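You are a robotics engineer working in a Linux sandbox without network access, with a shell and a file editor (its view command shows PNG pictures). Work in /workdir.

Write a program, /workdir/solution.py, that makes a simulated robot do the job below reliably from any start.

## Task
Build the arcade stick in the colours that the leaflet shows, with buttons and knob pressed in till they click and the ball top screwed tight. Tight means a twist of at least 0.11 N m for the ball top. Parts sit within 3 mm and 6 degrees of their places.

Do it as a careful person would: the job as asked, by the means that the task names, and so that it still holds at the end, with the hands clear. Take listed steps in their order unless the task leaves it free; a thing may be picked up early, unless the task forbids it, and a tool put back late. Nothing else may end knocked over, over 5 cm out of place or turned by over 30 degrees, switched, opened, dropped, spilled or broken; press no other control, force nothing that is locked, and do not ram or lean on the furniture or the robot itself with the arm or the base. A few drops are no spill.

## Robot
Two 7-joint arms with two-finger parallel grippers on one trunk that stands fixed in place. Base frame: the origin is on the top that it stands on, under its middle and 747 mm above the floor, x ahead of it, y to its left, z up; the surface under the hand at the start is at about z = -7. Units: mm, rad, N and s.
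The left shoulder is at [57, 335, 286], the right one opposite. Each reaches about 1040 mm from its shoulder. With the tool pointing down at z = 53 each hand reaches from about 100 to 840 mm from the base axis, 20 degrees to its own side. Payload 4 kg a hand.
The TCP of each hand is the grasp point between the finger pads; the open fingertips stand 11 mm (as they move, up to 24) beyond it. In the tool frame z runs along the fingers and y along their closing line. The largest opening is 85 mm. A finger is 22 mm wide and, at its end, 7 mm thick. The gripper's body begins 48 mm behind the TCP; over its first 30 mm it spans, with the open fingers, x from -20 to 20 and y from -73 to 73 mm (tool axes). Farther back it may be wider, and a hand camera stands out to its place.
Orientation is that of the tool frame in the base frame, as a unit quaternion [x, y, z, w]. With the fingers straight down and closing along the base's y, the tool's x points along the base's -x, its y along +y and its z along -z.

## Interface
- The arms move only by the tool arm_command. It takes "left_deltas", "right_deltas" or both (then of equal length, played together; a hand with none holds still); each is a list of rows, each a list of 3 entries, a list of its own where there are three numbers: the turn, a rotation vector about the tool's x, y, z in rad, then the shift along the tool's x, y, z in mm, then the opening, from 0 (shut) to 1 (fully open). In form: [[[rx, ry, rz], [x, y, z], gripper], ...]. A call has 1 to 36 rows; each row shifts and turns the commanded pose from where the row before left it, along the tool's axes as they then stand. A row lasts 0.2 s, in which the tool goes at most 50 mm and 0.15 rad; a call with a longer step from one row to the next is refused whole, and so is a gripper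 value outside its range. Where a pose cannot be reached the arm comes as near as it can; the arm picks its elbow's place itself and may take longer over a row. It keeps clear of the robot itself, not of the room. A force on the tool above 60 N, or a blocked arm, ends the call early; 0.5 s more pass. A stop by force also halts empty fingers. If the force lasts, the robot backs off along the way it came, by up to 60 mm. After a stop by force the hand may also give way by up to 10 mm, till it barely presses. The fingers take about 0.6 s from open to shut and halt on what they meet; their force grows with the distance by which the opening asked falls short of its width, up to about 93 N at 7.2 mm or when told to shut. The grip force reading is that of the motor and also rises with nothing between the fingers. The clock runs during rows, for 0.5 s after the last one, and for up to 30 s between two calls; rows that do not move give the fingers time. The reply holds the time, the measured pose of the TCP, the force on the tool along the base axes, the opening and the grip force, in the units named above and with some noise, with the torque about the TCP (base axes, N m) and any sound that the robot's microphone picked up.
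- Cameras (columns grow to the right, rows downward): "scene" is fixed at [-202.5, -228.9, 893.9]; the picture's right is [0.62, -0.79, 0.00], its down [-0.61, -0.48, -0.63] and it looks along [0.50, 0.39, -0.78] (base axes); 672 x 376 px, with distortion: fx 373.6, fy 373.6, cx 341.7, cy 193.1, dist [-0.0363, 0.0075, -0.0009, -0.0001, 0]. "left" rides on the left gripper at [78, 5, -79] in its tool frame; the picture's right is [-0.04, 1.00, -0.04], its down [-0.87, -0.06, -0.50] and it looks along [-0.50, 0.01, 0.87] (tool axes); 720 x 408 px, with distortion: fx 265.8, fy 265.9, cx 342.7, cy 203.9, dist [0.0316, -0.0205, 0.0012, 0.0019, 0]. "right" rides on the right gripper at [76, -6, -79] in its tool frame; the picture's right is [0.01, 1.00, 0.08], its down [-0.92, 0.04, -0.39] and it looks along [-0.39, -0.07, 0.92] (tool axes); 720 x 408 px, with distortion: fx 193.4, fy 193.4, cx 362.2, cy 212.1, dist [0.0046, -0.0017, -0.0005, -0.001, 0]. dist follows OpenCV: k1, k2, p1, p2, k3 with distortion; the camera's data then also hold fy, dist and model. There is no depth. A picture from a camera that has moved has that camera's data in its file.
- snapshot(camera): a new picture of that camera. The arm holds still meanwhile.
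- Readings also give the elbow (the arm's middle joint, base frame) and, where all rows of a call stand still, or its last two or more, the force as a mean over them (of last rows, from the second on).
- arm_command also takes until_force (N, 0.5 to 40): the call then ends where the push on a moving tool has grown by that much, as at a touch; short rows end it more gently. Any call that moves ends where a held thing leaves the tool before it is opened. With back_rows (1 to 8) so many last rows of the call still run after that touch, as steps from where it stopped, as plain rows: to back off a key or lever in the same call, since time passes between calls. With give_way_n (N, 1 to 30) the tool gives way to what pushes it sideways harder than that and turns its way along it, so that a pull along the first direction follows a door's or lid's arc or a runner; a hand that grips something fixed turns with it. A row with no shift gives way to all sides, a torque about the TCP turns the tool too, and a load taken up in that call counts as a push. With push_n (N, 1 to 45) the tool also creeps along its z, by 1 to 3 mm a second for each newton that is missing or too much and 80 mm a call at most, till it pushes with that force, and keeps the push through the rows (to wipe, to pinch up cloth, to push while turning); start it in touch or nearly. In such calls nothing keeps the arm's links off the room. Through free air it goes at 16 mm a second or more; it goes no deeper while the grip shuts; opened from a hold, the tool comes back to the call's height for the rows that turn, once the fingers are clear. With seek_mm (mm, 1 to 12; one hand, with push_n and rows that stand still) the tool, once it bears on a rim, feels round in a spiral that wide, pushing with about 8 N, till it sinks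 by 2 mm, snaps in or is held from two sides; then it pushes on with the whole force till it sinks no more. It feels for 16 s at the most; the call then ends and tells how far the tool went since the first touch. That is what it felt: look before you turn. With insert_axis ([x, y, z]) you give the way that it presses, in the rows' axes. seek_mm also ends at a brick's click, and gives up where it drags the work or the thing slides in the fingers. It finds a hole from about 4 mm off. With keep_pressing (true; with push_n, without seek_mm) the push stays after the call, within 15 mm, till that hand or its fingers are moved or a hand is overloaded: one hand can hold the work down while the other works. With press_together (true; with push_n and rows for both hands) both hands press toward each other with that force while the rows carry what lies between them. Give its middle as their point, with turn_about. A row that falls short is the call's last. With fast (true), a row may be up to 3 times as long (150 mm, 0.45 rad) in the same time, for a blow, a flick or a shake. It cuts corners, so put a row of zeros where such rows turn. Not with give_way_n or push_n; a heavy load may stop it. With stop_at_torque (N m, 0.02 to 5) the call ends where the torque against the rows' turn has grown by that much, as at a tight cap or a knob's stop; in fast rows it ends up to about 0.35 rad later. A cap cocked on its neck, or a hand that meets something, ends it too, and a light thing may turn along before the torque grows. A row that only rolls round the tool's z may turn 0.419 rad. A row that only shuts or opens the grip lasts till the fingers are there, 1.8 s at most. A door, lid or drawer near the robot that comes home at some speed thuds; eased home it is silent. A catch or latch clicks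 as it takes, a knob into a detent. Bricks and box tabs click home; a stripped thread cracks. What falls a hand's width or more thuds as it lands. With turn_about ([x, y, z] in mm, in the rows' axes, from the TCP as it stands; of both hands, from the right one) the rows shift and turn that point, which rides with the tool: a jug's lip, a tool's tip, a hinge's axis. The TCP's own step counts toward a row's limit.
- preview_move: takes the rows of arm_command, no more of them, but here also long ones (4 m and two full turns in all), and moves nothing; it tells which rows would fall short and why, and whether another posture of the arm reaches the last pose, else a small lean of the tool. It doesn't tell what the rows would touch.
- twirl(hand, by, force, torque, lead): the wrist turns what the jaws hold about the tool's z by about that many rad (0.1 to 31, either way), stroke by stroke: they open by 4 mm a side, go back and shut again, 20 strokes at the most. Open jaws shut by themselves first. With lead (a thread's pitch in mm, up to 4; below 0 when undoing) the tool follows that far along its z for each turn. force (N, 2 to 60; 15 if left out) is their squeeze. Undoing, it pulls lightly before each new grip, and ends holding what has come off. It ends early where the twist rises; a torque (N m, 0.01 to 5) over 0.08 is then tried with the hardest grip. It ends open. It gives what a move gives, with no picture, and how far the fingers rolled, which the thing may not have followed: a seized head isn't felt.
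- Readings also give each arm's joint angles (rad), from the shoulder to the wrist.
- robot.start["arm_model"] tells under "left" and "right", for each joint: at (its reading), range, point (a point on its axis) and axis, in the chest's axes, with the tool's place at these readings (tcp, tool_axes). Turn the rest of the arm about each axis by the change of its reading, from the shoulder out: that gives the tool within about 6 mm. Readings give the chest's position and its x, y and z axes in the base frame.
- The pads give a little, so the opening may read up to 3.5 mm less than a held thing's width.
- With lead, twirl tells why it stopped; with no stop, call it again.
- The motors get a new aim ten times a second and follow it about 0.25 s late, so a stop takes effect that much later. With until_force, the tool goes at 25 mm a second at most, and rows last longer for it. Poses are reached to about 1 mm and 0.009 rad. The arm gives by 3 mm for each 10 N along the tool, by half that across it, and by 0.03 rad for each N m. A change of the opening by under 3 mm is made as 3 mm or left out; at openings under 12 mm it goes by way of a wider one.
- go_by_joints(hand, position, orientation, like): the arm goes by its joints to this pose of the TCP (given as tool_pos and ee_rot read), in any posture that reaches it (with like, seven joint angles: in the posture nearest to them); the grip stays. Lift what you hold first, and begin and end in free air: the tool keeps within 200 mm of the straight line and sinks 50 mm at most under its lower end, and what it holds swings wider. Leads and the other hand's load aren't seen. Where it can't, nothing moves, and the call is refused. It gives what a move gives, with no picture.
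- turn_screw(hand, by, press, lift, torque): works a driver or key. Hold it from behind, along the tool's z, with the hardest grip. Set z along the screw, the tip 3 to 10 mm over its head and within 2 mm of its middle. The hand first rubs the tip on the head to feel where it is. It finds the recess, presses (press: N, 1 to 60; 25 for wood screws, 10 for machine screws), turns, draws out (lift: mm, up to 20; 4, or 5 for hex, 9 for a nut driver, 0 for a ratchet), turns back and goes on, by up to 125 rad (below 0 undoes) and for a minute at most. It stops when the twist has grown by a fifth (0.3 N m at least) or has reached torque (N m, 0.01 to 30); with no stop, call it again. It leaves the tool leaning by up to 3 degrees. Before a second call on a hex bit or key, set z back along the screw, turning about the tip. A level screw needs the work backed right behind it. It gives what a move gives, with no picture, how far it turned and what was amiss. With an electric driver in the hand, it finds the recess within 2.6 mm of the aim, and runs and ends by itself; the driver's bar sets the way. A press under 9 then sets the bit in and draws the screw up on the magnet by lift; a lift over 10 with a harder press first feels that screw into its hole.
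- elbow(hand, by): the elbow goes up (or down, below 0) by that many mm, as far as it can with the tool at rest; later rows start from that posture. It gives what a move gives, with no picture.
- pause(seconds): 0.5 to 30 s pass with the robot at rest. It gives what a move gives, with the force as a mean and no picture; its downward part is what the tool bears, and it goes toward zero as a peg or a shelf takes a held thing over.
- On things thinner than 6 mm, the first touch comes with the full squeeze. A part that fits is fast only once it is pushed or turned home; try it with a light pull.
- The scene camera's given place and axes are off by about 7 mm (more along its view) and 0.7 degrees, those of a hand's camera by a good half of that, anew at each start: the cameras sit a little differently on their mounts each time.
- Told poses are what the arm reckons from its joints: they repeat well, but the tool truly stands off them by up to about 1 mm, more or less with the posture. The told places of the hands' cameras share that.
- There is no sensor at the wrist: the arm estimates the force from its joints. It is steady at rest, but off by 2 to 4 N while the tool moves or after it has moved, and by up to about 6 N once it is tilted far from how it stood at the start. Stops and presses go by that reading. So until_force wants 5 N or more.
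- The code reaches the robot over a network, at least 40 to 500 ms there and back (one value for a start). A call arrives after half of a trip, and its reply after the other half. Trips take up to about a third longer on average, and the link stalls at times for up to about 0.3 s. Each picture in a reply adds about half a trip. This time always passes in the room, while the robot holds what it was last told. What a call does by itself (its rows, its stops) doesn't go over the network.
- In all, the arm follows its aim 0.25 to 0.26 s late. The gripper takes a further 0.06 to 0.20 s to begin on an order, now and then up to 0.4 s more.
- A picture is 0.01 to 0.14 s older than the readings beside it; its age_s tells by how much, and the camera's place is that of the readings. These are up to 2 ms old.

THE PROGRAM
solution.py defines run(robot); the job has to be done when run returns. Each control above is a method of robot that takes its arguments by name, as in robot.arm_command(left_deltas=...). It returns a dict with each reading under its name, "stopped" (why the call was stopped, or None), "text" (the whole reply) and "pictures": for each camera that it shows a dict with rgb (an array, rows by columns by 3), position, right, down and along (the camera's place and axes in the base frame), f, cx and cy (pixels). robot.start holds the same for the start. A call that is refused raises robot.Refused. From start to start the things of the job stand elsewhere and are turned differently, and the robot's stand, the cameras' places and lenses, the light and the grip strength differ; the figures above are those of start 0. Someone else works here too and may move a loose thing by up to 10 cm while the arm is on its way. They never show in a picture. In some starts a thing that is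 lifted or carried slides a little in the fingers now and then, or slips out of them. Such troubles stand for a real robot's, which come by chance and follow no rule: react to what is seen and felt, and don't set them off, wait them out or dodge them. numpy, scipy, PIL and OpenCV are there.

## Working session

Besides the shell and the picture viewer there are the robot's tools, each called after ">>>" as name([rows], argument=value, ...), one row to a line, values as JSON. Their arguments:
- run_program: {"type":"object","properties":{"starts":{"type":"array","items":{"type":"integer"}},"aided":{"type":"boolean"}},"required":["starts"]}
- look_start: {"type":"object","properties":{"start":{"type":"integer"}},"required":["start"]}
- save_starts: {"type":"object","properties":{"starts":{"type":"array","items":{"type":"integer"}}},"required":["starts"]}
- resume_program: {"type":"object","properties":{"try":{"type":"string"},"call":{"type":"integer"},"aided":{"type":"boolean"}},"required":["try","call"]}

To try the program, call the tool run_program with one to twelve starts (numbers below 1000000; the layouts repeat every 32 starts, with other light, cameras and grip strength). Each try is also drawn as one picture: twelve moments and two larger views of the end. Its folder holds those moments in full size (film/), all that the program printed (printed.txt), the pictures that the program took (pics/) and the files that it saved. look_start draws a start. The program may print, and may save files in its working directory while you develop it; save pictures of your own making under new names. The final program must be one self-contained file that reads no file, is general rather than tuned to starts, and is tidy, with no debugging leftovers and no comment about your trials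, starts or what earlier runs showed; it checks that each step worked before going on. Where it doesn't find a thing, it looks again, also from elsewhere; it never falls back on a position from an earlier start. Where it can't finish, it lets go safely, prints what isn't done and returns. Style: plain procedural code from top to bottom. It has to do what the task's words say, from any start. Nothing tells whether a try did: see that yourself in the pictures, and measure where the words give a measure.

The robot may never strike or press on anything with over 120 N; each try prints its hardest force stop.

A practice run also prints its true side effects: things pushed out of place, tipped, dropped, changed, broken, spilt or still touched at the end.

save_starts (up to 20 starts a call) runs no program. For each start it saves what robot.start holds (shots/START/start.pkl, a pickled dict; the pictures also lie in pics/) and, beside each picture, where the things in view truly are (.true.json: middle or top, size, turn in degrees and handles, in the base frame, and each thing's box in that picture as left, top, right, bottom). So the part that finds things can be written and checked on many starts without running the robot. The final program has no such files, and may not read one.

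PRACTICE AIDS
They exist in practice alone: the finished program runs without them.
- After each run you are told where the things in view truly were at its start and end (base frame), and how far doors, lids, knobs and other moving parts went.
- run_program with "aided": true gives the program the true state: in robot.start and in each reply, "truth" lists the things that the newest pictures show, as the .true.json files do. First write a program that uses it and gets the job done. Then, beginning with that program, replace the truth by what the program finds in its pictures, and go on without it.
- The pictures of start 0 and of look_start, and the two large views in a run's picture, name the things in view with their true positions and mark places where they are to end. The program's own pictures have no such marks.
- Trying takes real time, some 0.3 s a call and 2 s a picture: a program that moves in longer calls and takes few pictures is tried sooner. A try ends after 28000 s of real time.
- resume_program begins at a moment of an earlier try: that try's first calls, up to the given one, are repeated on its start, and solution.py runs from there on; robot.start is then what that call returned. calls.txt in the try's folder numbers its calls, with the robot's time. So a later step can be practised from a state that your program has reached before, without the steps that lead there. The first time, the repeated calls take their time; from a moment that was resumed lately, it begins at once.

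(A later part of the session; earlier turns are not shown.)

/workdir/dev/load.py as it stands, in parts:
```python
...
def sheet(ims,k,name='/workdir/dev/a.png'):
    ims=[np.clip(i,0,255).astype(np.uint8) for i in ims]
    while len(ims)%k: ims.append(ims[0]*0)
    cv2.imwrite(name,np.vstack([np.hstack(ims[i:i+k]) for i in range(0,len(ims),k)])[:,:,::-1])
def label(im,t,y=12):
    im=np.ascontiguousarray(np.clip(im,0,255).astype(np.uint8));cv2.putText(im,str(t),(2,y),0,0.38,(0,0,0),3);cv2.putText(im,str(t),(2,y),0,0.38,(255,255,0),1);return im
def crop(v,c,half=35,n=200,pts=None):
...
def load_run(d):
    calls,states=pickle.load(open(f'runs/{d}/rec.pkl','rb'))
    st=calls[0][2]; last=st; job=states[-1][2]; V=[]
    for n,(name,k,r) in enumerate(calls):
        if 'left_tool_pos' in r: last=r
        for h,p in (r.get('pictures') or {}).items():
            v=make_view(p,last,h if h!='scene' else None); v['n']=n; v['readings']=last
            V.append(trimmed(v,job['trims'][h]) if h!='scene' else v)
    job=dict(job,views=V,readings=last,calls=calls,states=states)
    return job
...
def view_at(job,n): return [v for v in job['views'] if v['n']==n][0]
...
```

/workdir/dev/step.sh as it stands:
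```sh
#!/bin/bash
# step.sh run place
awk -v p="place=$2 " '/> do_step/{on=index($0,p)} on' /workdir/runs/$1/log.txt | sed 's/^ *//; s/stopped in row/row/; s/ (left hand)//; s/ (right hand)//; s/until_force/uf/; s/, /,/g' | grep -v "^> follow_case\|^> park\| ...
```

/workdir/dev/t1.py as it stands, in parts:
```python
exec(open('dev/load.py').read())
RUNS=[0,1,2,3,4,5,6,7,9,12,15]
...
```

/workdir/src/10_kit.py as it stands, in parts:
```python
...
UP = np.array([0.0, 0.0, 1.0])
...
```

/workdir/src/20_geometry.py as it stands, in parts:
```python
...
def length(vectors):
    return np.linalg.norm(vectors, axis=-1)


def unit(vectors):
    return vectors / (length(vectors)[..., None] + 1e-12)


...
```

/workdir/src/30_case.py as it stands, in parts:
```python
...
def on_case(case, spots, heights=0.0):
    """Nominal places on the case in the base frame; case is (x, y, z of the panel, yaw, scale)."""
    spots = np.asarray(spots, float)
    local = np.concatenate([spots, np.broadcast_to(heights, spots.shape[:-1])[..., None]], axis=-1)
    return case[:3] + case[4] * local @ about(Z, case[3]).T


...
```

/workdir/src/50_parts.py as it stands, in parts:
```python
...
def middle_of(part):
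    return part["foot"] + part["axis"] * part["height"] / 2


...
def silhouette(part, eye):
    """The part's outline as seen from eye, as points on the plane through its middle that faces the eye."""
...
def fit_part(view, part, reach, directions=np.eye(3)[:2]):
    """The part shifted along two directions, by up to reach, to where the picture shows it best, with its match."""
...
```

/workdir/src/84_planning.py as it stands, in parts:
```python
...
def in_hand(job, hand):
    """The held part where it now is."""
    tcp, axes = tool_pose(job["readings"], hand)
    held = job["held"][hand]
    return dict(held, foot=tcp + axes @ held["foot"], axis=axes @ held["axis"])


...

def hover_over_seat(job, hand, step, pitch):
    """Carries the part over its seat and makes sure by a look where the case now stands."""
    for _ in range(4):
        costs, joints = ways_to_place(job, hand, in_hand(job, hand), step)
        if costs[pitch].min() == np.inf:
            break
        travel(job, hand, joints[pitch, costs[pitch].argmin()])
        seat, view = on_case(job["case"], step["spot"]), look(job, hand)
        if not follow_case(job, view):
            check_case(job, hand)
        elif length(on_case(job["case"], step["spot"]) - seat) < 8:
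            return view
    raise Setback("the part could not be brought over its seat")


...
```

View /workdir/runs/011_start25/film.png

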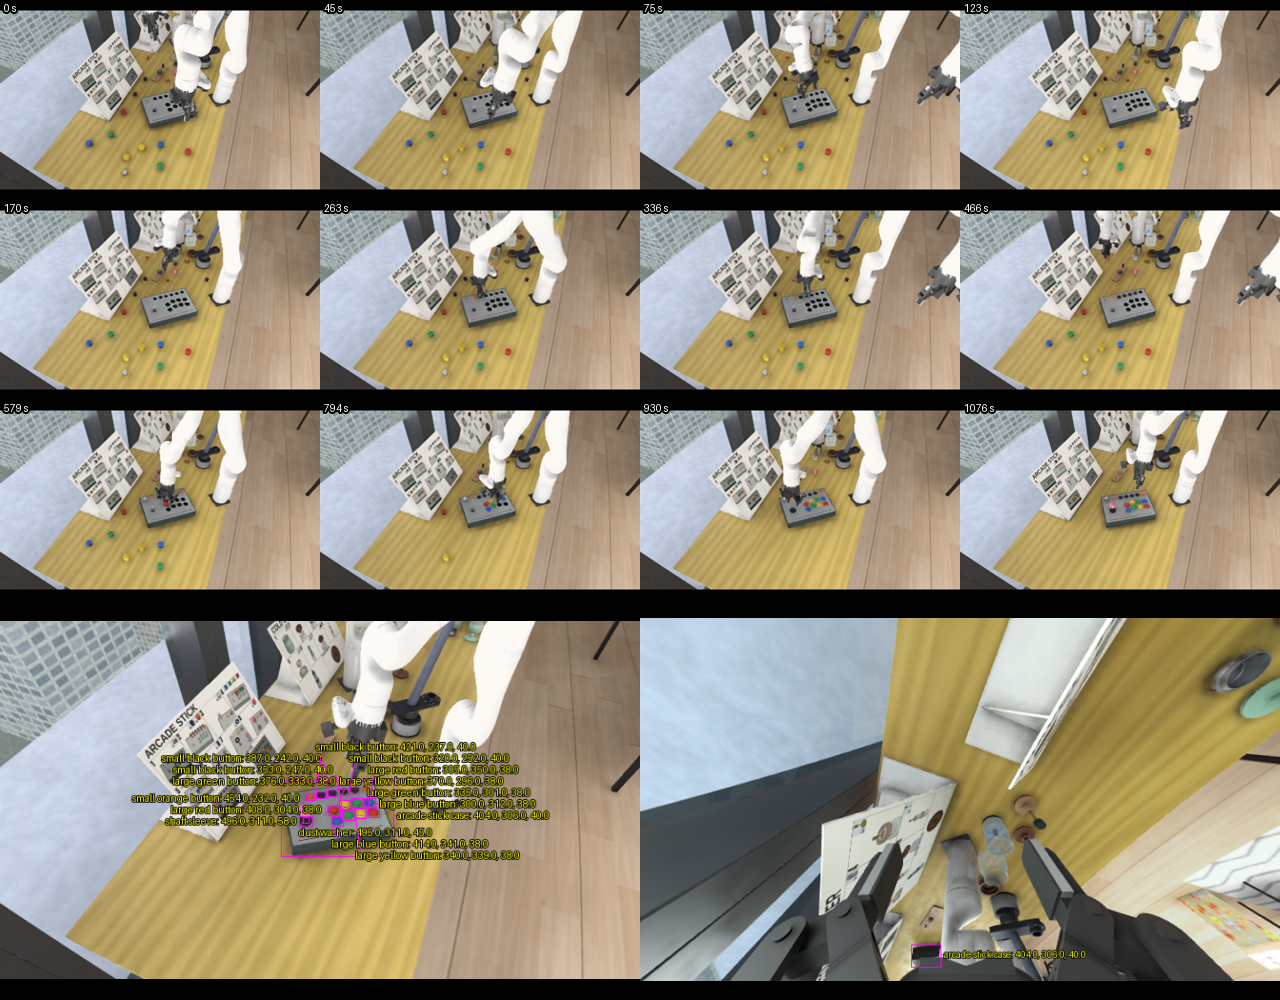

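```bash
cd /workdir && cat > dev/ins.py <<'EOF'
exec(open('dev/load.py').read())
ims=[]
for d in sys.argv[1:]:
    job=load_run(d);S=job['states'];C=job['calls'];print(d)
    for i,(name,n,st) in enumerate(S):
        if name!='hover_over_seat' or S[i+1][0]!='insert': continue
        h=st['working'];step=[s for s in st['steps'] if s['place'] not in st['built'] and s['shape']==st['held'][h]['shape'] and s['colour']==st['held'][h]['colour']]
        v=view_at(job,n-1);j=dict(st,readings=v['readings']);p=in_hand(j,h);A=v['tool'][1]
        step=min(step,key=lambda s:length((on_case(st['case'],s['spot'])-p['foot'])[:2]));seat=on_case(st['case'],step['spot'])
        H=np.array([unit(A[:,0]*[1,1,0]),A[:,1],UP]);f=fit_part(v,p,4,H[:2]);txt=''
        for m in range(n+1,S[i+1][1]):
            q=in_hand(dict(st,readings=C[m][2]),h);txt+=' %s%s'%('S' if 'seek_mm' in C[m][1] else 'T' if C[m][2]['stopped'] else '-',np.round(H@(q['foot']-seat),1))
            if 'seek_mm' in C[m][1]: txt+=' %.0fs'%(C[m][2]['t']-C[m-1][2]['t'])
        nxt=[s for s in S[i+1:] if s[0]=='follow_case'][:1]
        drag=H[:2]@(on_case(nxt[0][2]['case'],step['spot'])-seat) if nxt else 0
        print(f"{step['place']:>6} {h[0]} p{np.degrees(np.arcsin(A[2,0])):.0f} inhand {np.round(H[:2]@(f['foot']-p['foot']),1)} {f['match']:.2f}{txt} next {np.round(drag,1)}".replace('  ',' '))
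        ims.append(label(crop(v,middle_of(p),32,150,silhouette(p,v['eye'])),step['place']))
sheet(ims,9)
EOF
python3 dev/ins.py 011_start0 011_start25
```

```text
011_start0
   0 l p0 inhand [-1.6 0.1] 0.73 T[ 0.6 0. -2.6] S[ 0.7  0.1 -13.7] 3s next [ 0.3 -0.1]
   1 l p-0 inhand [-0.3 -0.7] 0.82 -[ 0.2 -0.1 -11. ] next [0.5 0.7]
   2 r p0 inhand [-0.5 0.8] 0.67 T[-0.2 -0.4 -2.1] S[ -0.3 -0.5 -13.9] 18s next [-0.1 -0.6]
   3 r p-0 inhand [ 0.6 -0. ] 0.69 -[ -0.5  0.3 -10.6] next [-0.5 -0.4]
   4 r p-16 inhand [ 0.5 -0.1] 0.59 T[ 0.6 -0.2 -1.8] S[ 0.5  0. -11.4] 3s next [-0.1 -0. ]
   5 r p0 inhand [-0.1 -0.3] 0.71 -[ 0.2  0.7 -11.3] next [0.9 0.8]
 knob l p-0 inhand [-0.2 0.3] 0.78 T[-0.4 -0.7 11.6] S[ 0.3 -0.4 2. ] 3s next [ 0.6 -0.2]
   6 l p0 inhand [-0.2 -0.2] 0.80 -[ 1.  -0.2 -12. ] next [0.2 0.7]
   7 r p8 inhand [-0.2 0.8] 0.72 -[ -0.  0. -11.9] next [-0.1 -0.7]
   8 l p0 inhand [-0.1 -0.1] 0.78 -[ 0.  0.5 -10.9] next [-0.  0.1]
   9 l p-0 inhand [-0.1 0. ] 0.81 -[ 0.1  0.3 -11.5] next [-0.1 -0.5]
  10 l p-0 inhand [-0.7 0.2] 0.90 T[ 0.1 0.2 -3.7] S[ 0.6 -0.1 -15.7] 7s next [-0.4 -0.7]
  11 l p32 inhand [-0.8 -0.2] 0.85 T[ 0.3 0.8 -1.8] S[ 0.6  1. -10.4] 6s next [-0.6 0.8]
  12 l p-8 inhand [-1.5 -0.5] 0.87 T[ 0.8 0.1 -5.9] next [-0.7 0.1]
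  13 r p0 inhand [-2.2 0.3] 0.84 T[-0.3 0.3 -4.7] next [-0.3 -0.2]
washer r p0 inhand [0.3 0.7] 0.75 -[0.1 0.1 4.2] next [-0.2 0.1]
 ball r p-0 inhand [-0.5 0.5] 0.73 T[ 0.7 -0.2 35.1] next [ 0.1 -0.5]
011_start25
   0 l p-0 inhand [-2.7 1.5] 0.70 T[-0.4 0.3 -0.7] S[-2.2 -6.8 -1.8] 17s T[-0.9 -8. -1.7] S[ -2.8 -3.4 -13.4] 14s next [-3.9 -2.4]
   1 l p-0 inhand [-1.1 -0.3] 0.83 T[ 0.6 0.5 -2.4] S[ 1.6  3.9 -13.5] 18s next [-0.3 4.3]
   2 r p-0 inhand [-0.8 -0.1] 0.63 T[ 0.8 0.4 -2.3] S[ -9.2 -2.5 -13.1] 10s next [-9.8 -2. ]
   3 r p0 inhand [1.6 0.9] 0.62 T[ 0.1 0.6 -1.9] S[ 0.1 -0.5 -12.8] 4s next [ 0.2 -0.4]
   4 r p-0 inhand [ 0.7 -0.2] 0.79 -[ 0.  0.3 -10.6] next [-0.1 -0.3]
   5 r p-0 inhand [ 0.5 -0.2] 0.73 -[ 0.2  0. -10.4] next [-0.4 0.3]
 knob l p8 inhand [-0.1 0.7] 0.61 T[-0.3 -0.7 11. ] S[ 0.8 -0.5 2.6] 3s next [ 0.1 -0.5]
   6 l p-0 inhand [-0.1 -0.9] 0.86 T[-0.1 -0.2 -1.8] S[ -0.7  0.5 -15.5] 4s next [-0.2 0.4]
   7 l p0 inhand [-1.7 -0.8] 0.75 -[ 0.7 -0.1 -11.6] next [-0.2 0.3]
   8 l p0 inhand [ 0.2 -0.2] 0.84 T[ 0.2 -0.4 -1.7] S[ -0.1 -0.3 -15.4] 18s next [ 0.4 -0.3]
   9 l p0 inhand [-0.1 -0.7] 0.90 -[ 0.2 -0.1 -11.2] next [0.1 0.2]
  10 l p24 inhand [ 0.2 -1. ] 0.84 T[ 0.1 -0.1 -2.1] S[ -0.  0.6 -11.6] 3s next [0. 0.4]
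  11 l p0 inhand [-0.9 -0.1] 0.93 -[ 0.  -0. -12.2] next [0.1 0.1]
  12 l p0 inhand [-0.7 0.2] 0.87 -[ 0.5 -0.1 -11.6] next [-0.1 0.2]
  13 l p-0 inhand [-0.1 0. ] 0.90 -[ -0.4 -0.3 -11.8] next [0.1 0.6]
sleeve l p-0 inhand [-0.8 0.5] 0.80 T[ 0.6 -0.4 29.1] S[ 0.6 0.2 -0. ] 4s next [-0.1 0. ]
washer l p0 inhand [-0. -0.5] 0.75 -[-0.2 -0.2 5.9] next [-0. -0.1]
 ball l p0 inhand [-0.2 -0.2] 0.71 -[ 0.1 0.2 34. ] next [-0.2 -0.1]
```

View /workdir/dev/a.png

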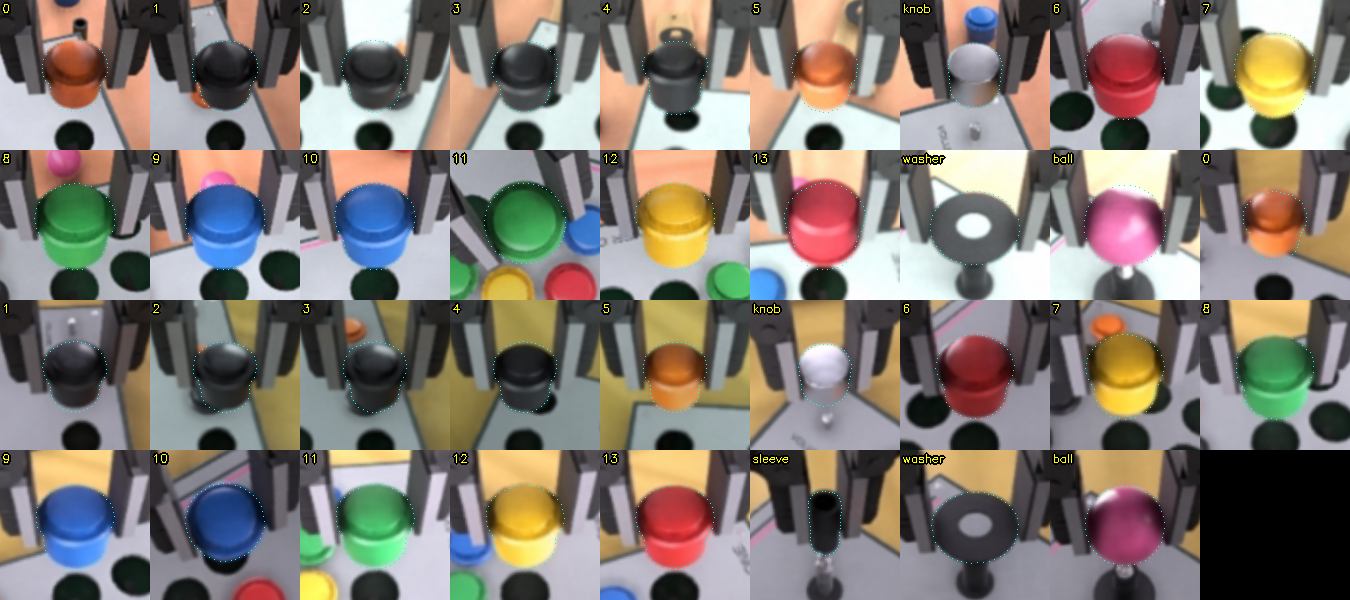

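```bash
cd /workdir && dev/step.sh 011_start3 4 140 | grep -A3 "> pick" | head -9; dev/step.sh 011_start3 12 140 | grep -A3 "> pick" | head -5; dev/step.sh 011_start3 7 130 | head -8;  dev/step.sh 011_start3 7 130 | grep "> pick" | tail -1; echo; dev/step.sh 011_start0 13 130 | sed -n '2,10p;20,40p' | grep -v snap; echo; dev/step.sh 011_start0 sleeve 130 | sed -n '2,12p'; grep -c . runs/011_start3/log.txt; python3 - <<'EOF'
import pickle,numpy as np
np.set_printoptions(precision=1,suppress=True)
c,S=pickle.load(open('/workdir/runs/011_start3/rec.pkl','rb'));l=None
for n,k,st in S:
    if st['case'] is not None and (l is None or np.abs((st['case']-l)*[1,1,0,100,0]).max()>3): l=st['case'];print(n,k,l[:2],np.degrees(l[3]).round(1),end='; ')
EOF
```

```text
> pick left <black small [ 147.21 -336.1  -6.37] 0.91> [ 1.37 1.07 0.  0.66 -0.14 1.44 -1.35]
!refused go_by_joints it found no way there; nothing moved
!! pick Setback('the left arm found no way: it found no way there; nothing moved')
> recover 
--
> pick left <black small [ 147.21 -336.1  -6.37] 0.91> [ 1.37 1.07 0.  0.66 -0.14 1.44 -1.35]
!refused go_by_joints it found no way there; nothing moved
!! pick Setback('the left arm found no way: it found no way there; nothing moved')
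> recover 
> pick right <blue large [176.04 313.4  -6.37] 0.90> [ 1.39 0.98 -0.  0.84 -0.  1.32 -1.13]
#336 go_by l  [458.9,452.7,254.5] F [1.5,-0.9,-0.4] w 85.1 t 745.1  
#337 go_by l  [59.2,662.6,356.3] F [2.3,-0.7,-1.1] w 85.1 t 749.0  
#338 go_by r  [297.8,-572.6,339.7] F [1.6,-0.1,0.5] w 85.1 t 751.9  
--
> do_step {place=7 colour=blue shape=large spot=[32.5 15. ]}
> pick left <blue large [207.27 61.42 -6.37] 0.87> [ 1.07 0.27 0.  2.21 0.  0.66 -0.02]
#223 go_by l  [207.1,61.2,133.3] F [1.8,0.2,-0.6] w 85.1 t 503.5  
#224 snap left
#225 arm_c l  [207.6,62.7,62.3] F [1.6,0.2,-0.4] w 45.1 t 504.9  
#226 arm_c l {uf=8} [207.1,62.2,33.6] F [0.8,-0.7,-1.3] w 45.1 t 506.8  
#227 arm_c l  [207.1,62.2,33.7] F [1.0,-0.7,-1.5] w 25.3 t 507.9  
!! pick Setback('the fingers did not close on the part')
> pick right <blue large [189.64 140.6  -6.37] 0.89> [ 1.3  0.6 -0.  1.62 -0.  0.92 0.01]

> pick right <red large [141.21 279.12 -6.95] 0.82> [ 1.37 0.84 -0.  1.16 -0.15 1.11 -1.83]
#342 go_by l  [381.9,478.7,239.8] F [-0.5,0.9,-0.2] w 85.2 t 752.4  
#343 go_by l  [59.8,663.0,356.4] F [-0.3,-0.7,-1.1] w 85.2 t 756.2  
#344 go_by r  [332.6,-609.1,325.8] F [1.3,-0.5,-0.4] w 85.2 t 759.0  
#345 go_by r  [506.1,-341.9,285.1] F [1.2,-1.1,-1.0] w 85.2 t 761.8  
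#346 go_by r  [467.1,20.9,218.4] F [0.3,-0.4,-0.5] w 85.2 t 765.3  
#347 go_by r  [143.5,277.7,132.5] F [1.5,-1.2,-0.3] w 85.2 t 768.9  
#349 arm_c r  [142.9,277.6,63.4] F [1.1,-0.9,0.5] w 45.2 t 770.3  
#356 arm_c r  [186.1,223.3,216.4] F [0.9,-0.5,-0.2] w 85.2 t 786.2  
> look_around right [186.8 223.4 116.2]
#357 go_by r  [190.8,97.3,285.2] F [1.4,-0.1,-0.8] w 85.2 t 791.1  
#358 go_by r  [135.0,188.0,235.0] F [1.5,-1.6,-1.4] w 85.2 t 795.4  
#360 go_by r  [222.6,172.3,235.5] F [1.5,-0.4,-0.2] w 85.2 t 803.2  
< follow_case True
< follow_case True
> take_stock [view,view]
> pick right <red large [152.04 204.3  -6.95] 0.86> [ 1.4  0.71 -0.  1.41 -0.  1.02 -0.09]
#362 go_by r  [151.6,204.1,132.2] F [0.7,-0.9,-0.3] w 85.2 t 809.4  
#364 arm_c r  [151.5,205.6,62.8] F [1.4,-0.3,-0.1] w 45.2 t 810.9  
#365 arm_c r {uf=8} [151.0,204.0,31.9] F [0.5,-0.9,0.3] w 45.2 t 812.8  
#366 arm_c r  [150.8,204.3,33.2] F [0.6,-1.0,0.1] w 28.8 t 813.8  
#367 arm_c r  [150.7,204.3,132.7] F [1.0,0.0,-0.4] w 28.8 t 815.5  
> hover_over_seat right {place=13 colour=red shape=large spot=[106.5 -30. ]} 3
#368 go_by r  [309.5,73.7,134.5] F [1.1,-0.1,-0.6] w 28.8 t 817.7  
< follow_case True

> pick left <black sleeve [458.7 348.24 -6.95] 0.93> [-0.05 0.44 0.  1.93 0.  0.77 -0.74]
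#389 go_by r  [430.6,-449.6,294.2] F [1.2,-0.4,-1.2] w 85.2 t 859.9  
#390 go_by r  [59.4,-662.6,356.9] F [1.4,-1.2,-1.0] w 85.2 t 863.6  
#391 go_by l  [323.6,607.5,245.1] F [-1.0,2.5,-1.1] w 85.2 t 866.3  
#392 go_by l  [459.1,347.8,131.9] F [1.2,-0.6,-0.9] w 85.2 t 869.0  
#393 snap left
#394 arm_c l  [458.6,348.6,62.2] F [-2.0,1.1,-0.8] w 25.6 t 870.9  
#395 arm_c l {uf=8} [458.8,348.9,32.0] F [0.3,0.0,-0.8] w 25.6 t 872.8  
#396 arm_c l  [458.8,348.9,32.1] F [0.4,0.1,-0.7] w 13.2 t 873.9  
#397 arm_c l  [459.2,348.4,132.4] F [-0.9,-0.3,-1.7] w 13.2 t 875.5  
> hover_over_seat left {place=sleeve colour=black shape=sleeve spot=[-92.5 -19. ]} 3
689
find_case 31 [347.9 -28.9] -99.6; follow_case 33 [350.5 -34.5] -99.6; follow_case 392 [345.8 -33.1] -101.6; follow_case 430 [330.8 -30.5] -109.6; 
```

```bash
cd /workdir && python3 dev/ins.py 011_start3 | grep " S\["; dev/step.sh 011_start3 ball 200 | tail -n 19 | head -13; dev/step.sh 011_start0 ball 200 | grep twirl; python3 - <<'EOF'
import pickle
c,S=pickle.load(open('/workdir/runs/011_start3/rec.pkl','rb'))
for n,k,r in c:
    if n=='twirl': print({a:b for a,b in r.items() if not a.startswith(('left','right','chest','text'))})
c,S=pickle.load(open('/workdir/runs/011_start0/rec.pkl','rb'))
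for i,(n,k,r) in enumerate(c):
    if 'left the tool' in str(r.get('stopped')): h=k['hand'];print(i,[(c[j][2]['t'],c[j][2][h+'_tool_pos'],c[j][2][h+'_width'],c[j][2].get('heard')) for j in (i-2,i-1,i)],k['position'])
EOF
```

```text
   8 r p-0 inhand [0.9 0.2] 0.86 T[-0.2 0.6 -2.4] S[ -0.2  0.1 -15.7] 3s next [-0.1 -0.3]
  10 l p-0 inhand [-0.3 -0.1] 0.88 T[-0.3 0.2 -1.6] S[ -0.9 -0.7 -15.8] 4s next [-0. -0.2]
  11 l p24 inhand [-0.8 0.3] 0.81 T[ 0.4 -0.4 -1.7] S[ 0.7 -0.2 -11.1] 4s next [ 0.2 -0.5]
  13 l p-0 inhand [0.1 0.2] 0.81 T[-0.2 -0.3 -2.5] S[ -7.1 -4. -16.7] 13s next [-7.9 -3.8]
#418 arm_c l {uf=5} [345.7,60.4,111.5] F [2.9,-0.3,-0.3] w 33.9 t 934.7  row 7: TOUCH
< insert True
#419 arm_c l  [345.6,60.8,110.3] F [2.9,1.0,-2.8] w 41.3 t 935.8  
#420 arm_c l  [345.1,60.0,166.3] F [0.3,1.3,-3.1] w 41.3 t 937.0  
> screw_tight {place=ball colour=pink shape=ball spot=[-92.5 -19. ]}
#421 go_by l  [345.8,59.0,156.2] F [0.7,0.4,-0.8] w 41.3 t 938.3  
#422 snap left
< follow_case True
#423 arm_c l {uf=8} [342.0,60.1,111.1] F [0.8,0.2,0.0] w 49.9 t 941.1  
#424 twirl l {by=20 force=20 torque=0.16 lead=1.00} [343.4,61.0,110.4] F [3.1,1.3,-0.7] w 49.3 t 1005.5  
#425 twirl l {by=20 force=20 torque=0.16 lead=1.00} [343.3,62.1,110.4] F [1.8,1.1,-0.6] w 48.3 t 1071.7  the twist at the wrist rose to the torque asked for
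#426 arm_c l  [343.3,62.1,110.4] F [2.0,1.1,-0.7] w 60.5 t 1072.8  
#427 arm_c l  [343.3,62.3,181.3] F [2.0,-0.1,-0.7] w 60.5 t 1073.8  
#451 twirl r {by=20 force=20 torque=0.16 lead=1.00} [329.5,272.4,111.2] F [2.2,-0.6,-1.7] w 50.4 t 1093.0  
#452 twirl r {by=20 force=20 torque=0.16 lead=1.00} [329.6,272.3,111.6] F [0.8,-0.5,-0.2] w 50.4 t 1158.6  the twist at the wrist rose to the torque asked for
{'stopped': None, 't': 1005.5, 'fingers rolled': 15.882, 'strokes': 6, 'pictures': {}}
{'stopped': 'the twist at the wrist rose to the torque asked for', 't': 1071.7, 'fingers rolled': 10.105, 'strokes': 6, 'pictures': {}}
353 [(774.0, [142.6, 276.7, 31.7], 32.8, None), (777.8, [141.8, 276.3, 131.2], 32.5, None), (782.2, [186.8, 223.4, 116.2], 25.2, None)] [309.50666275243276, 76.13656899076794, 134.53436338523505]
398 [(873.9, [458.8, 348.9, 32.1], 13.2, None), (875.5, [459.2, 348.4, 132.4], 13.2, None), (881.7, [331.1, 272.4, 134.2], 9.2, None)] [329.0675827419675, 271.7127418190685, 134.00489526029241]
```

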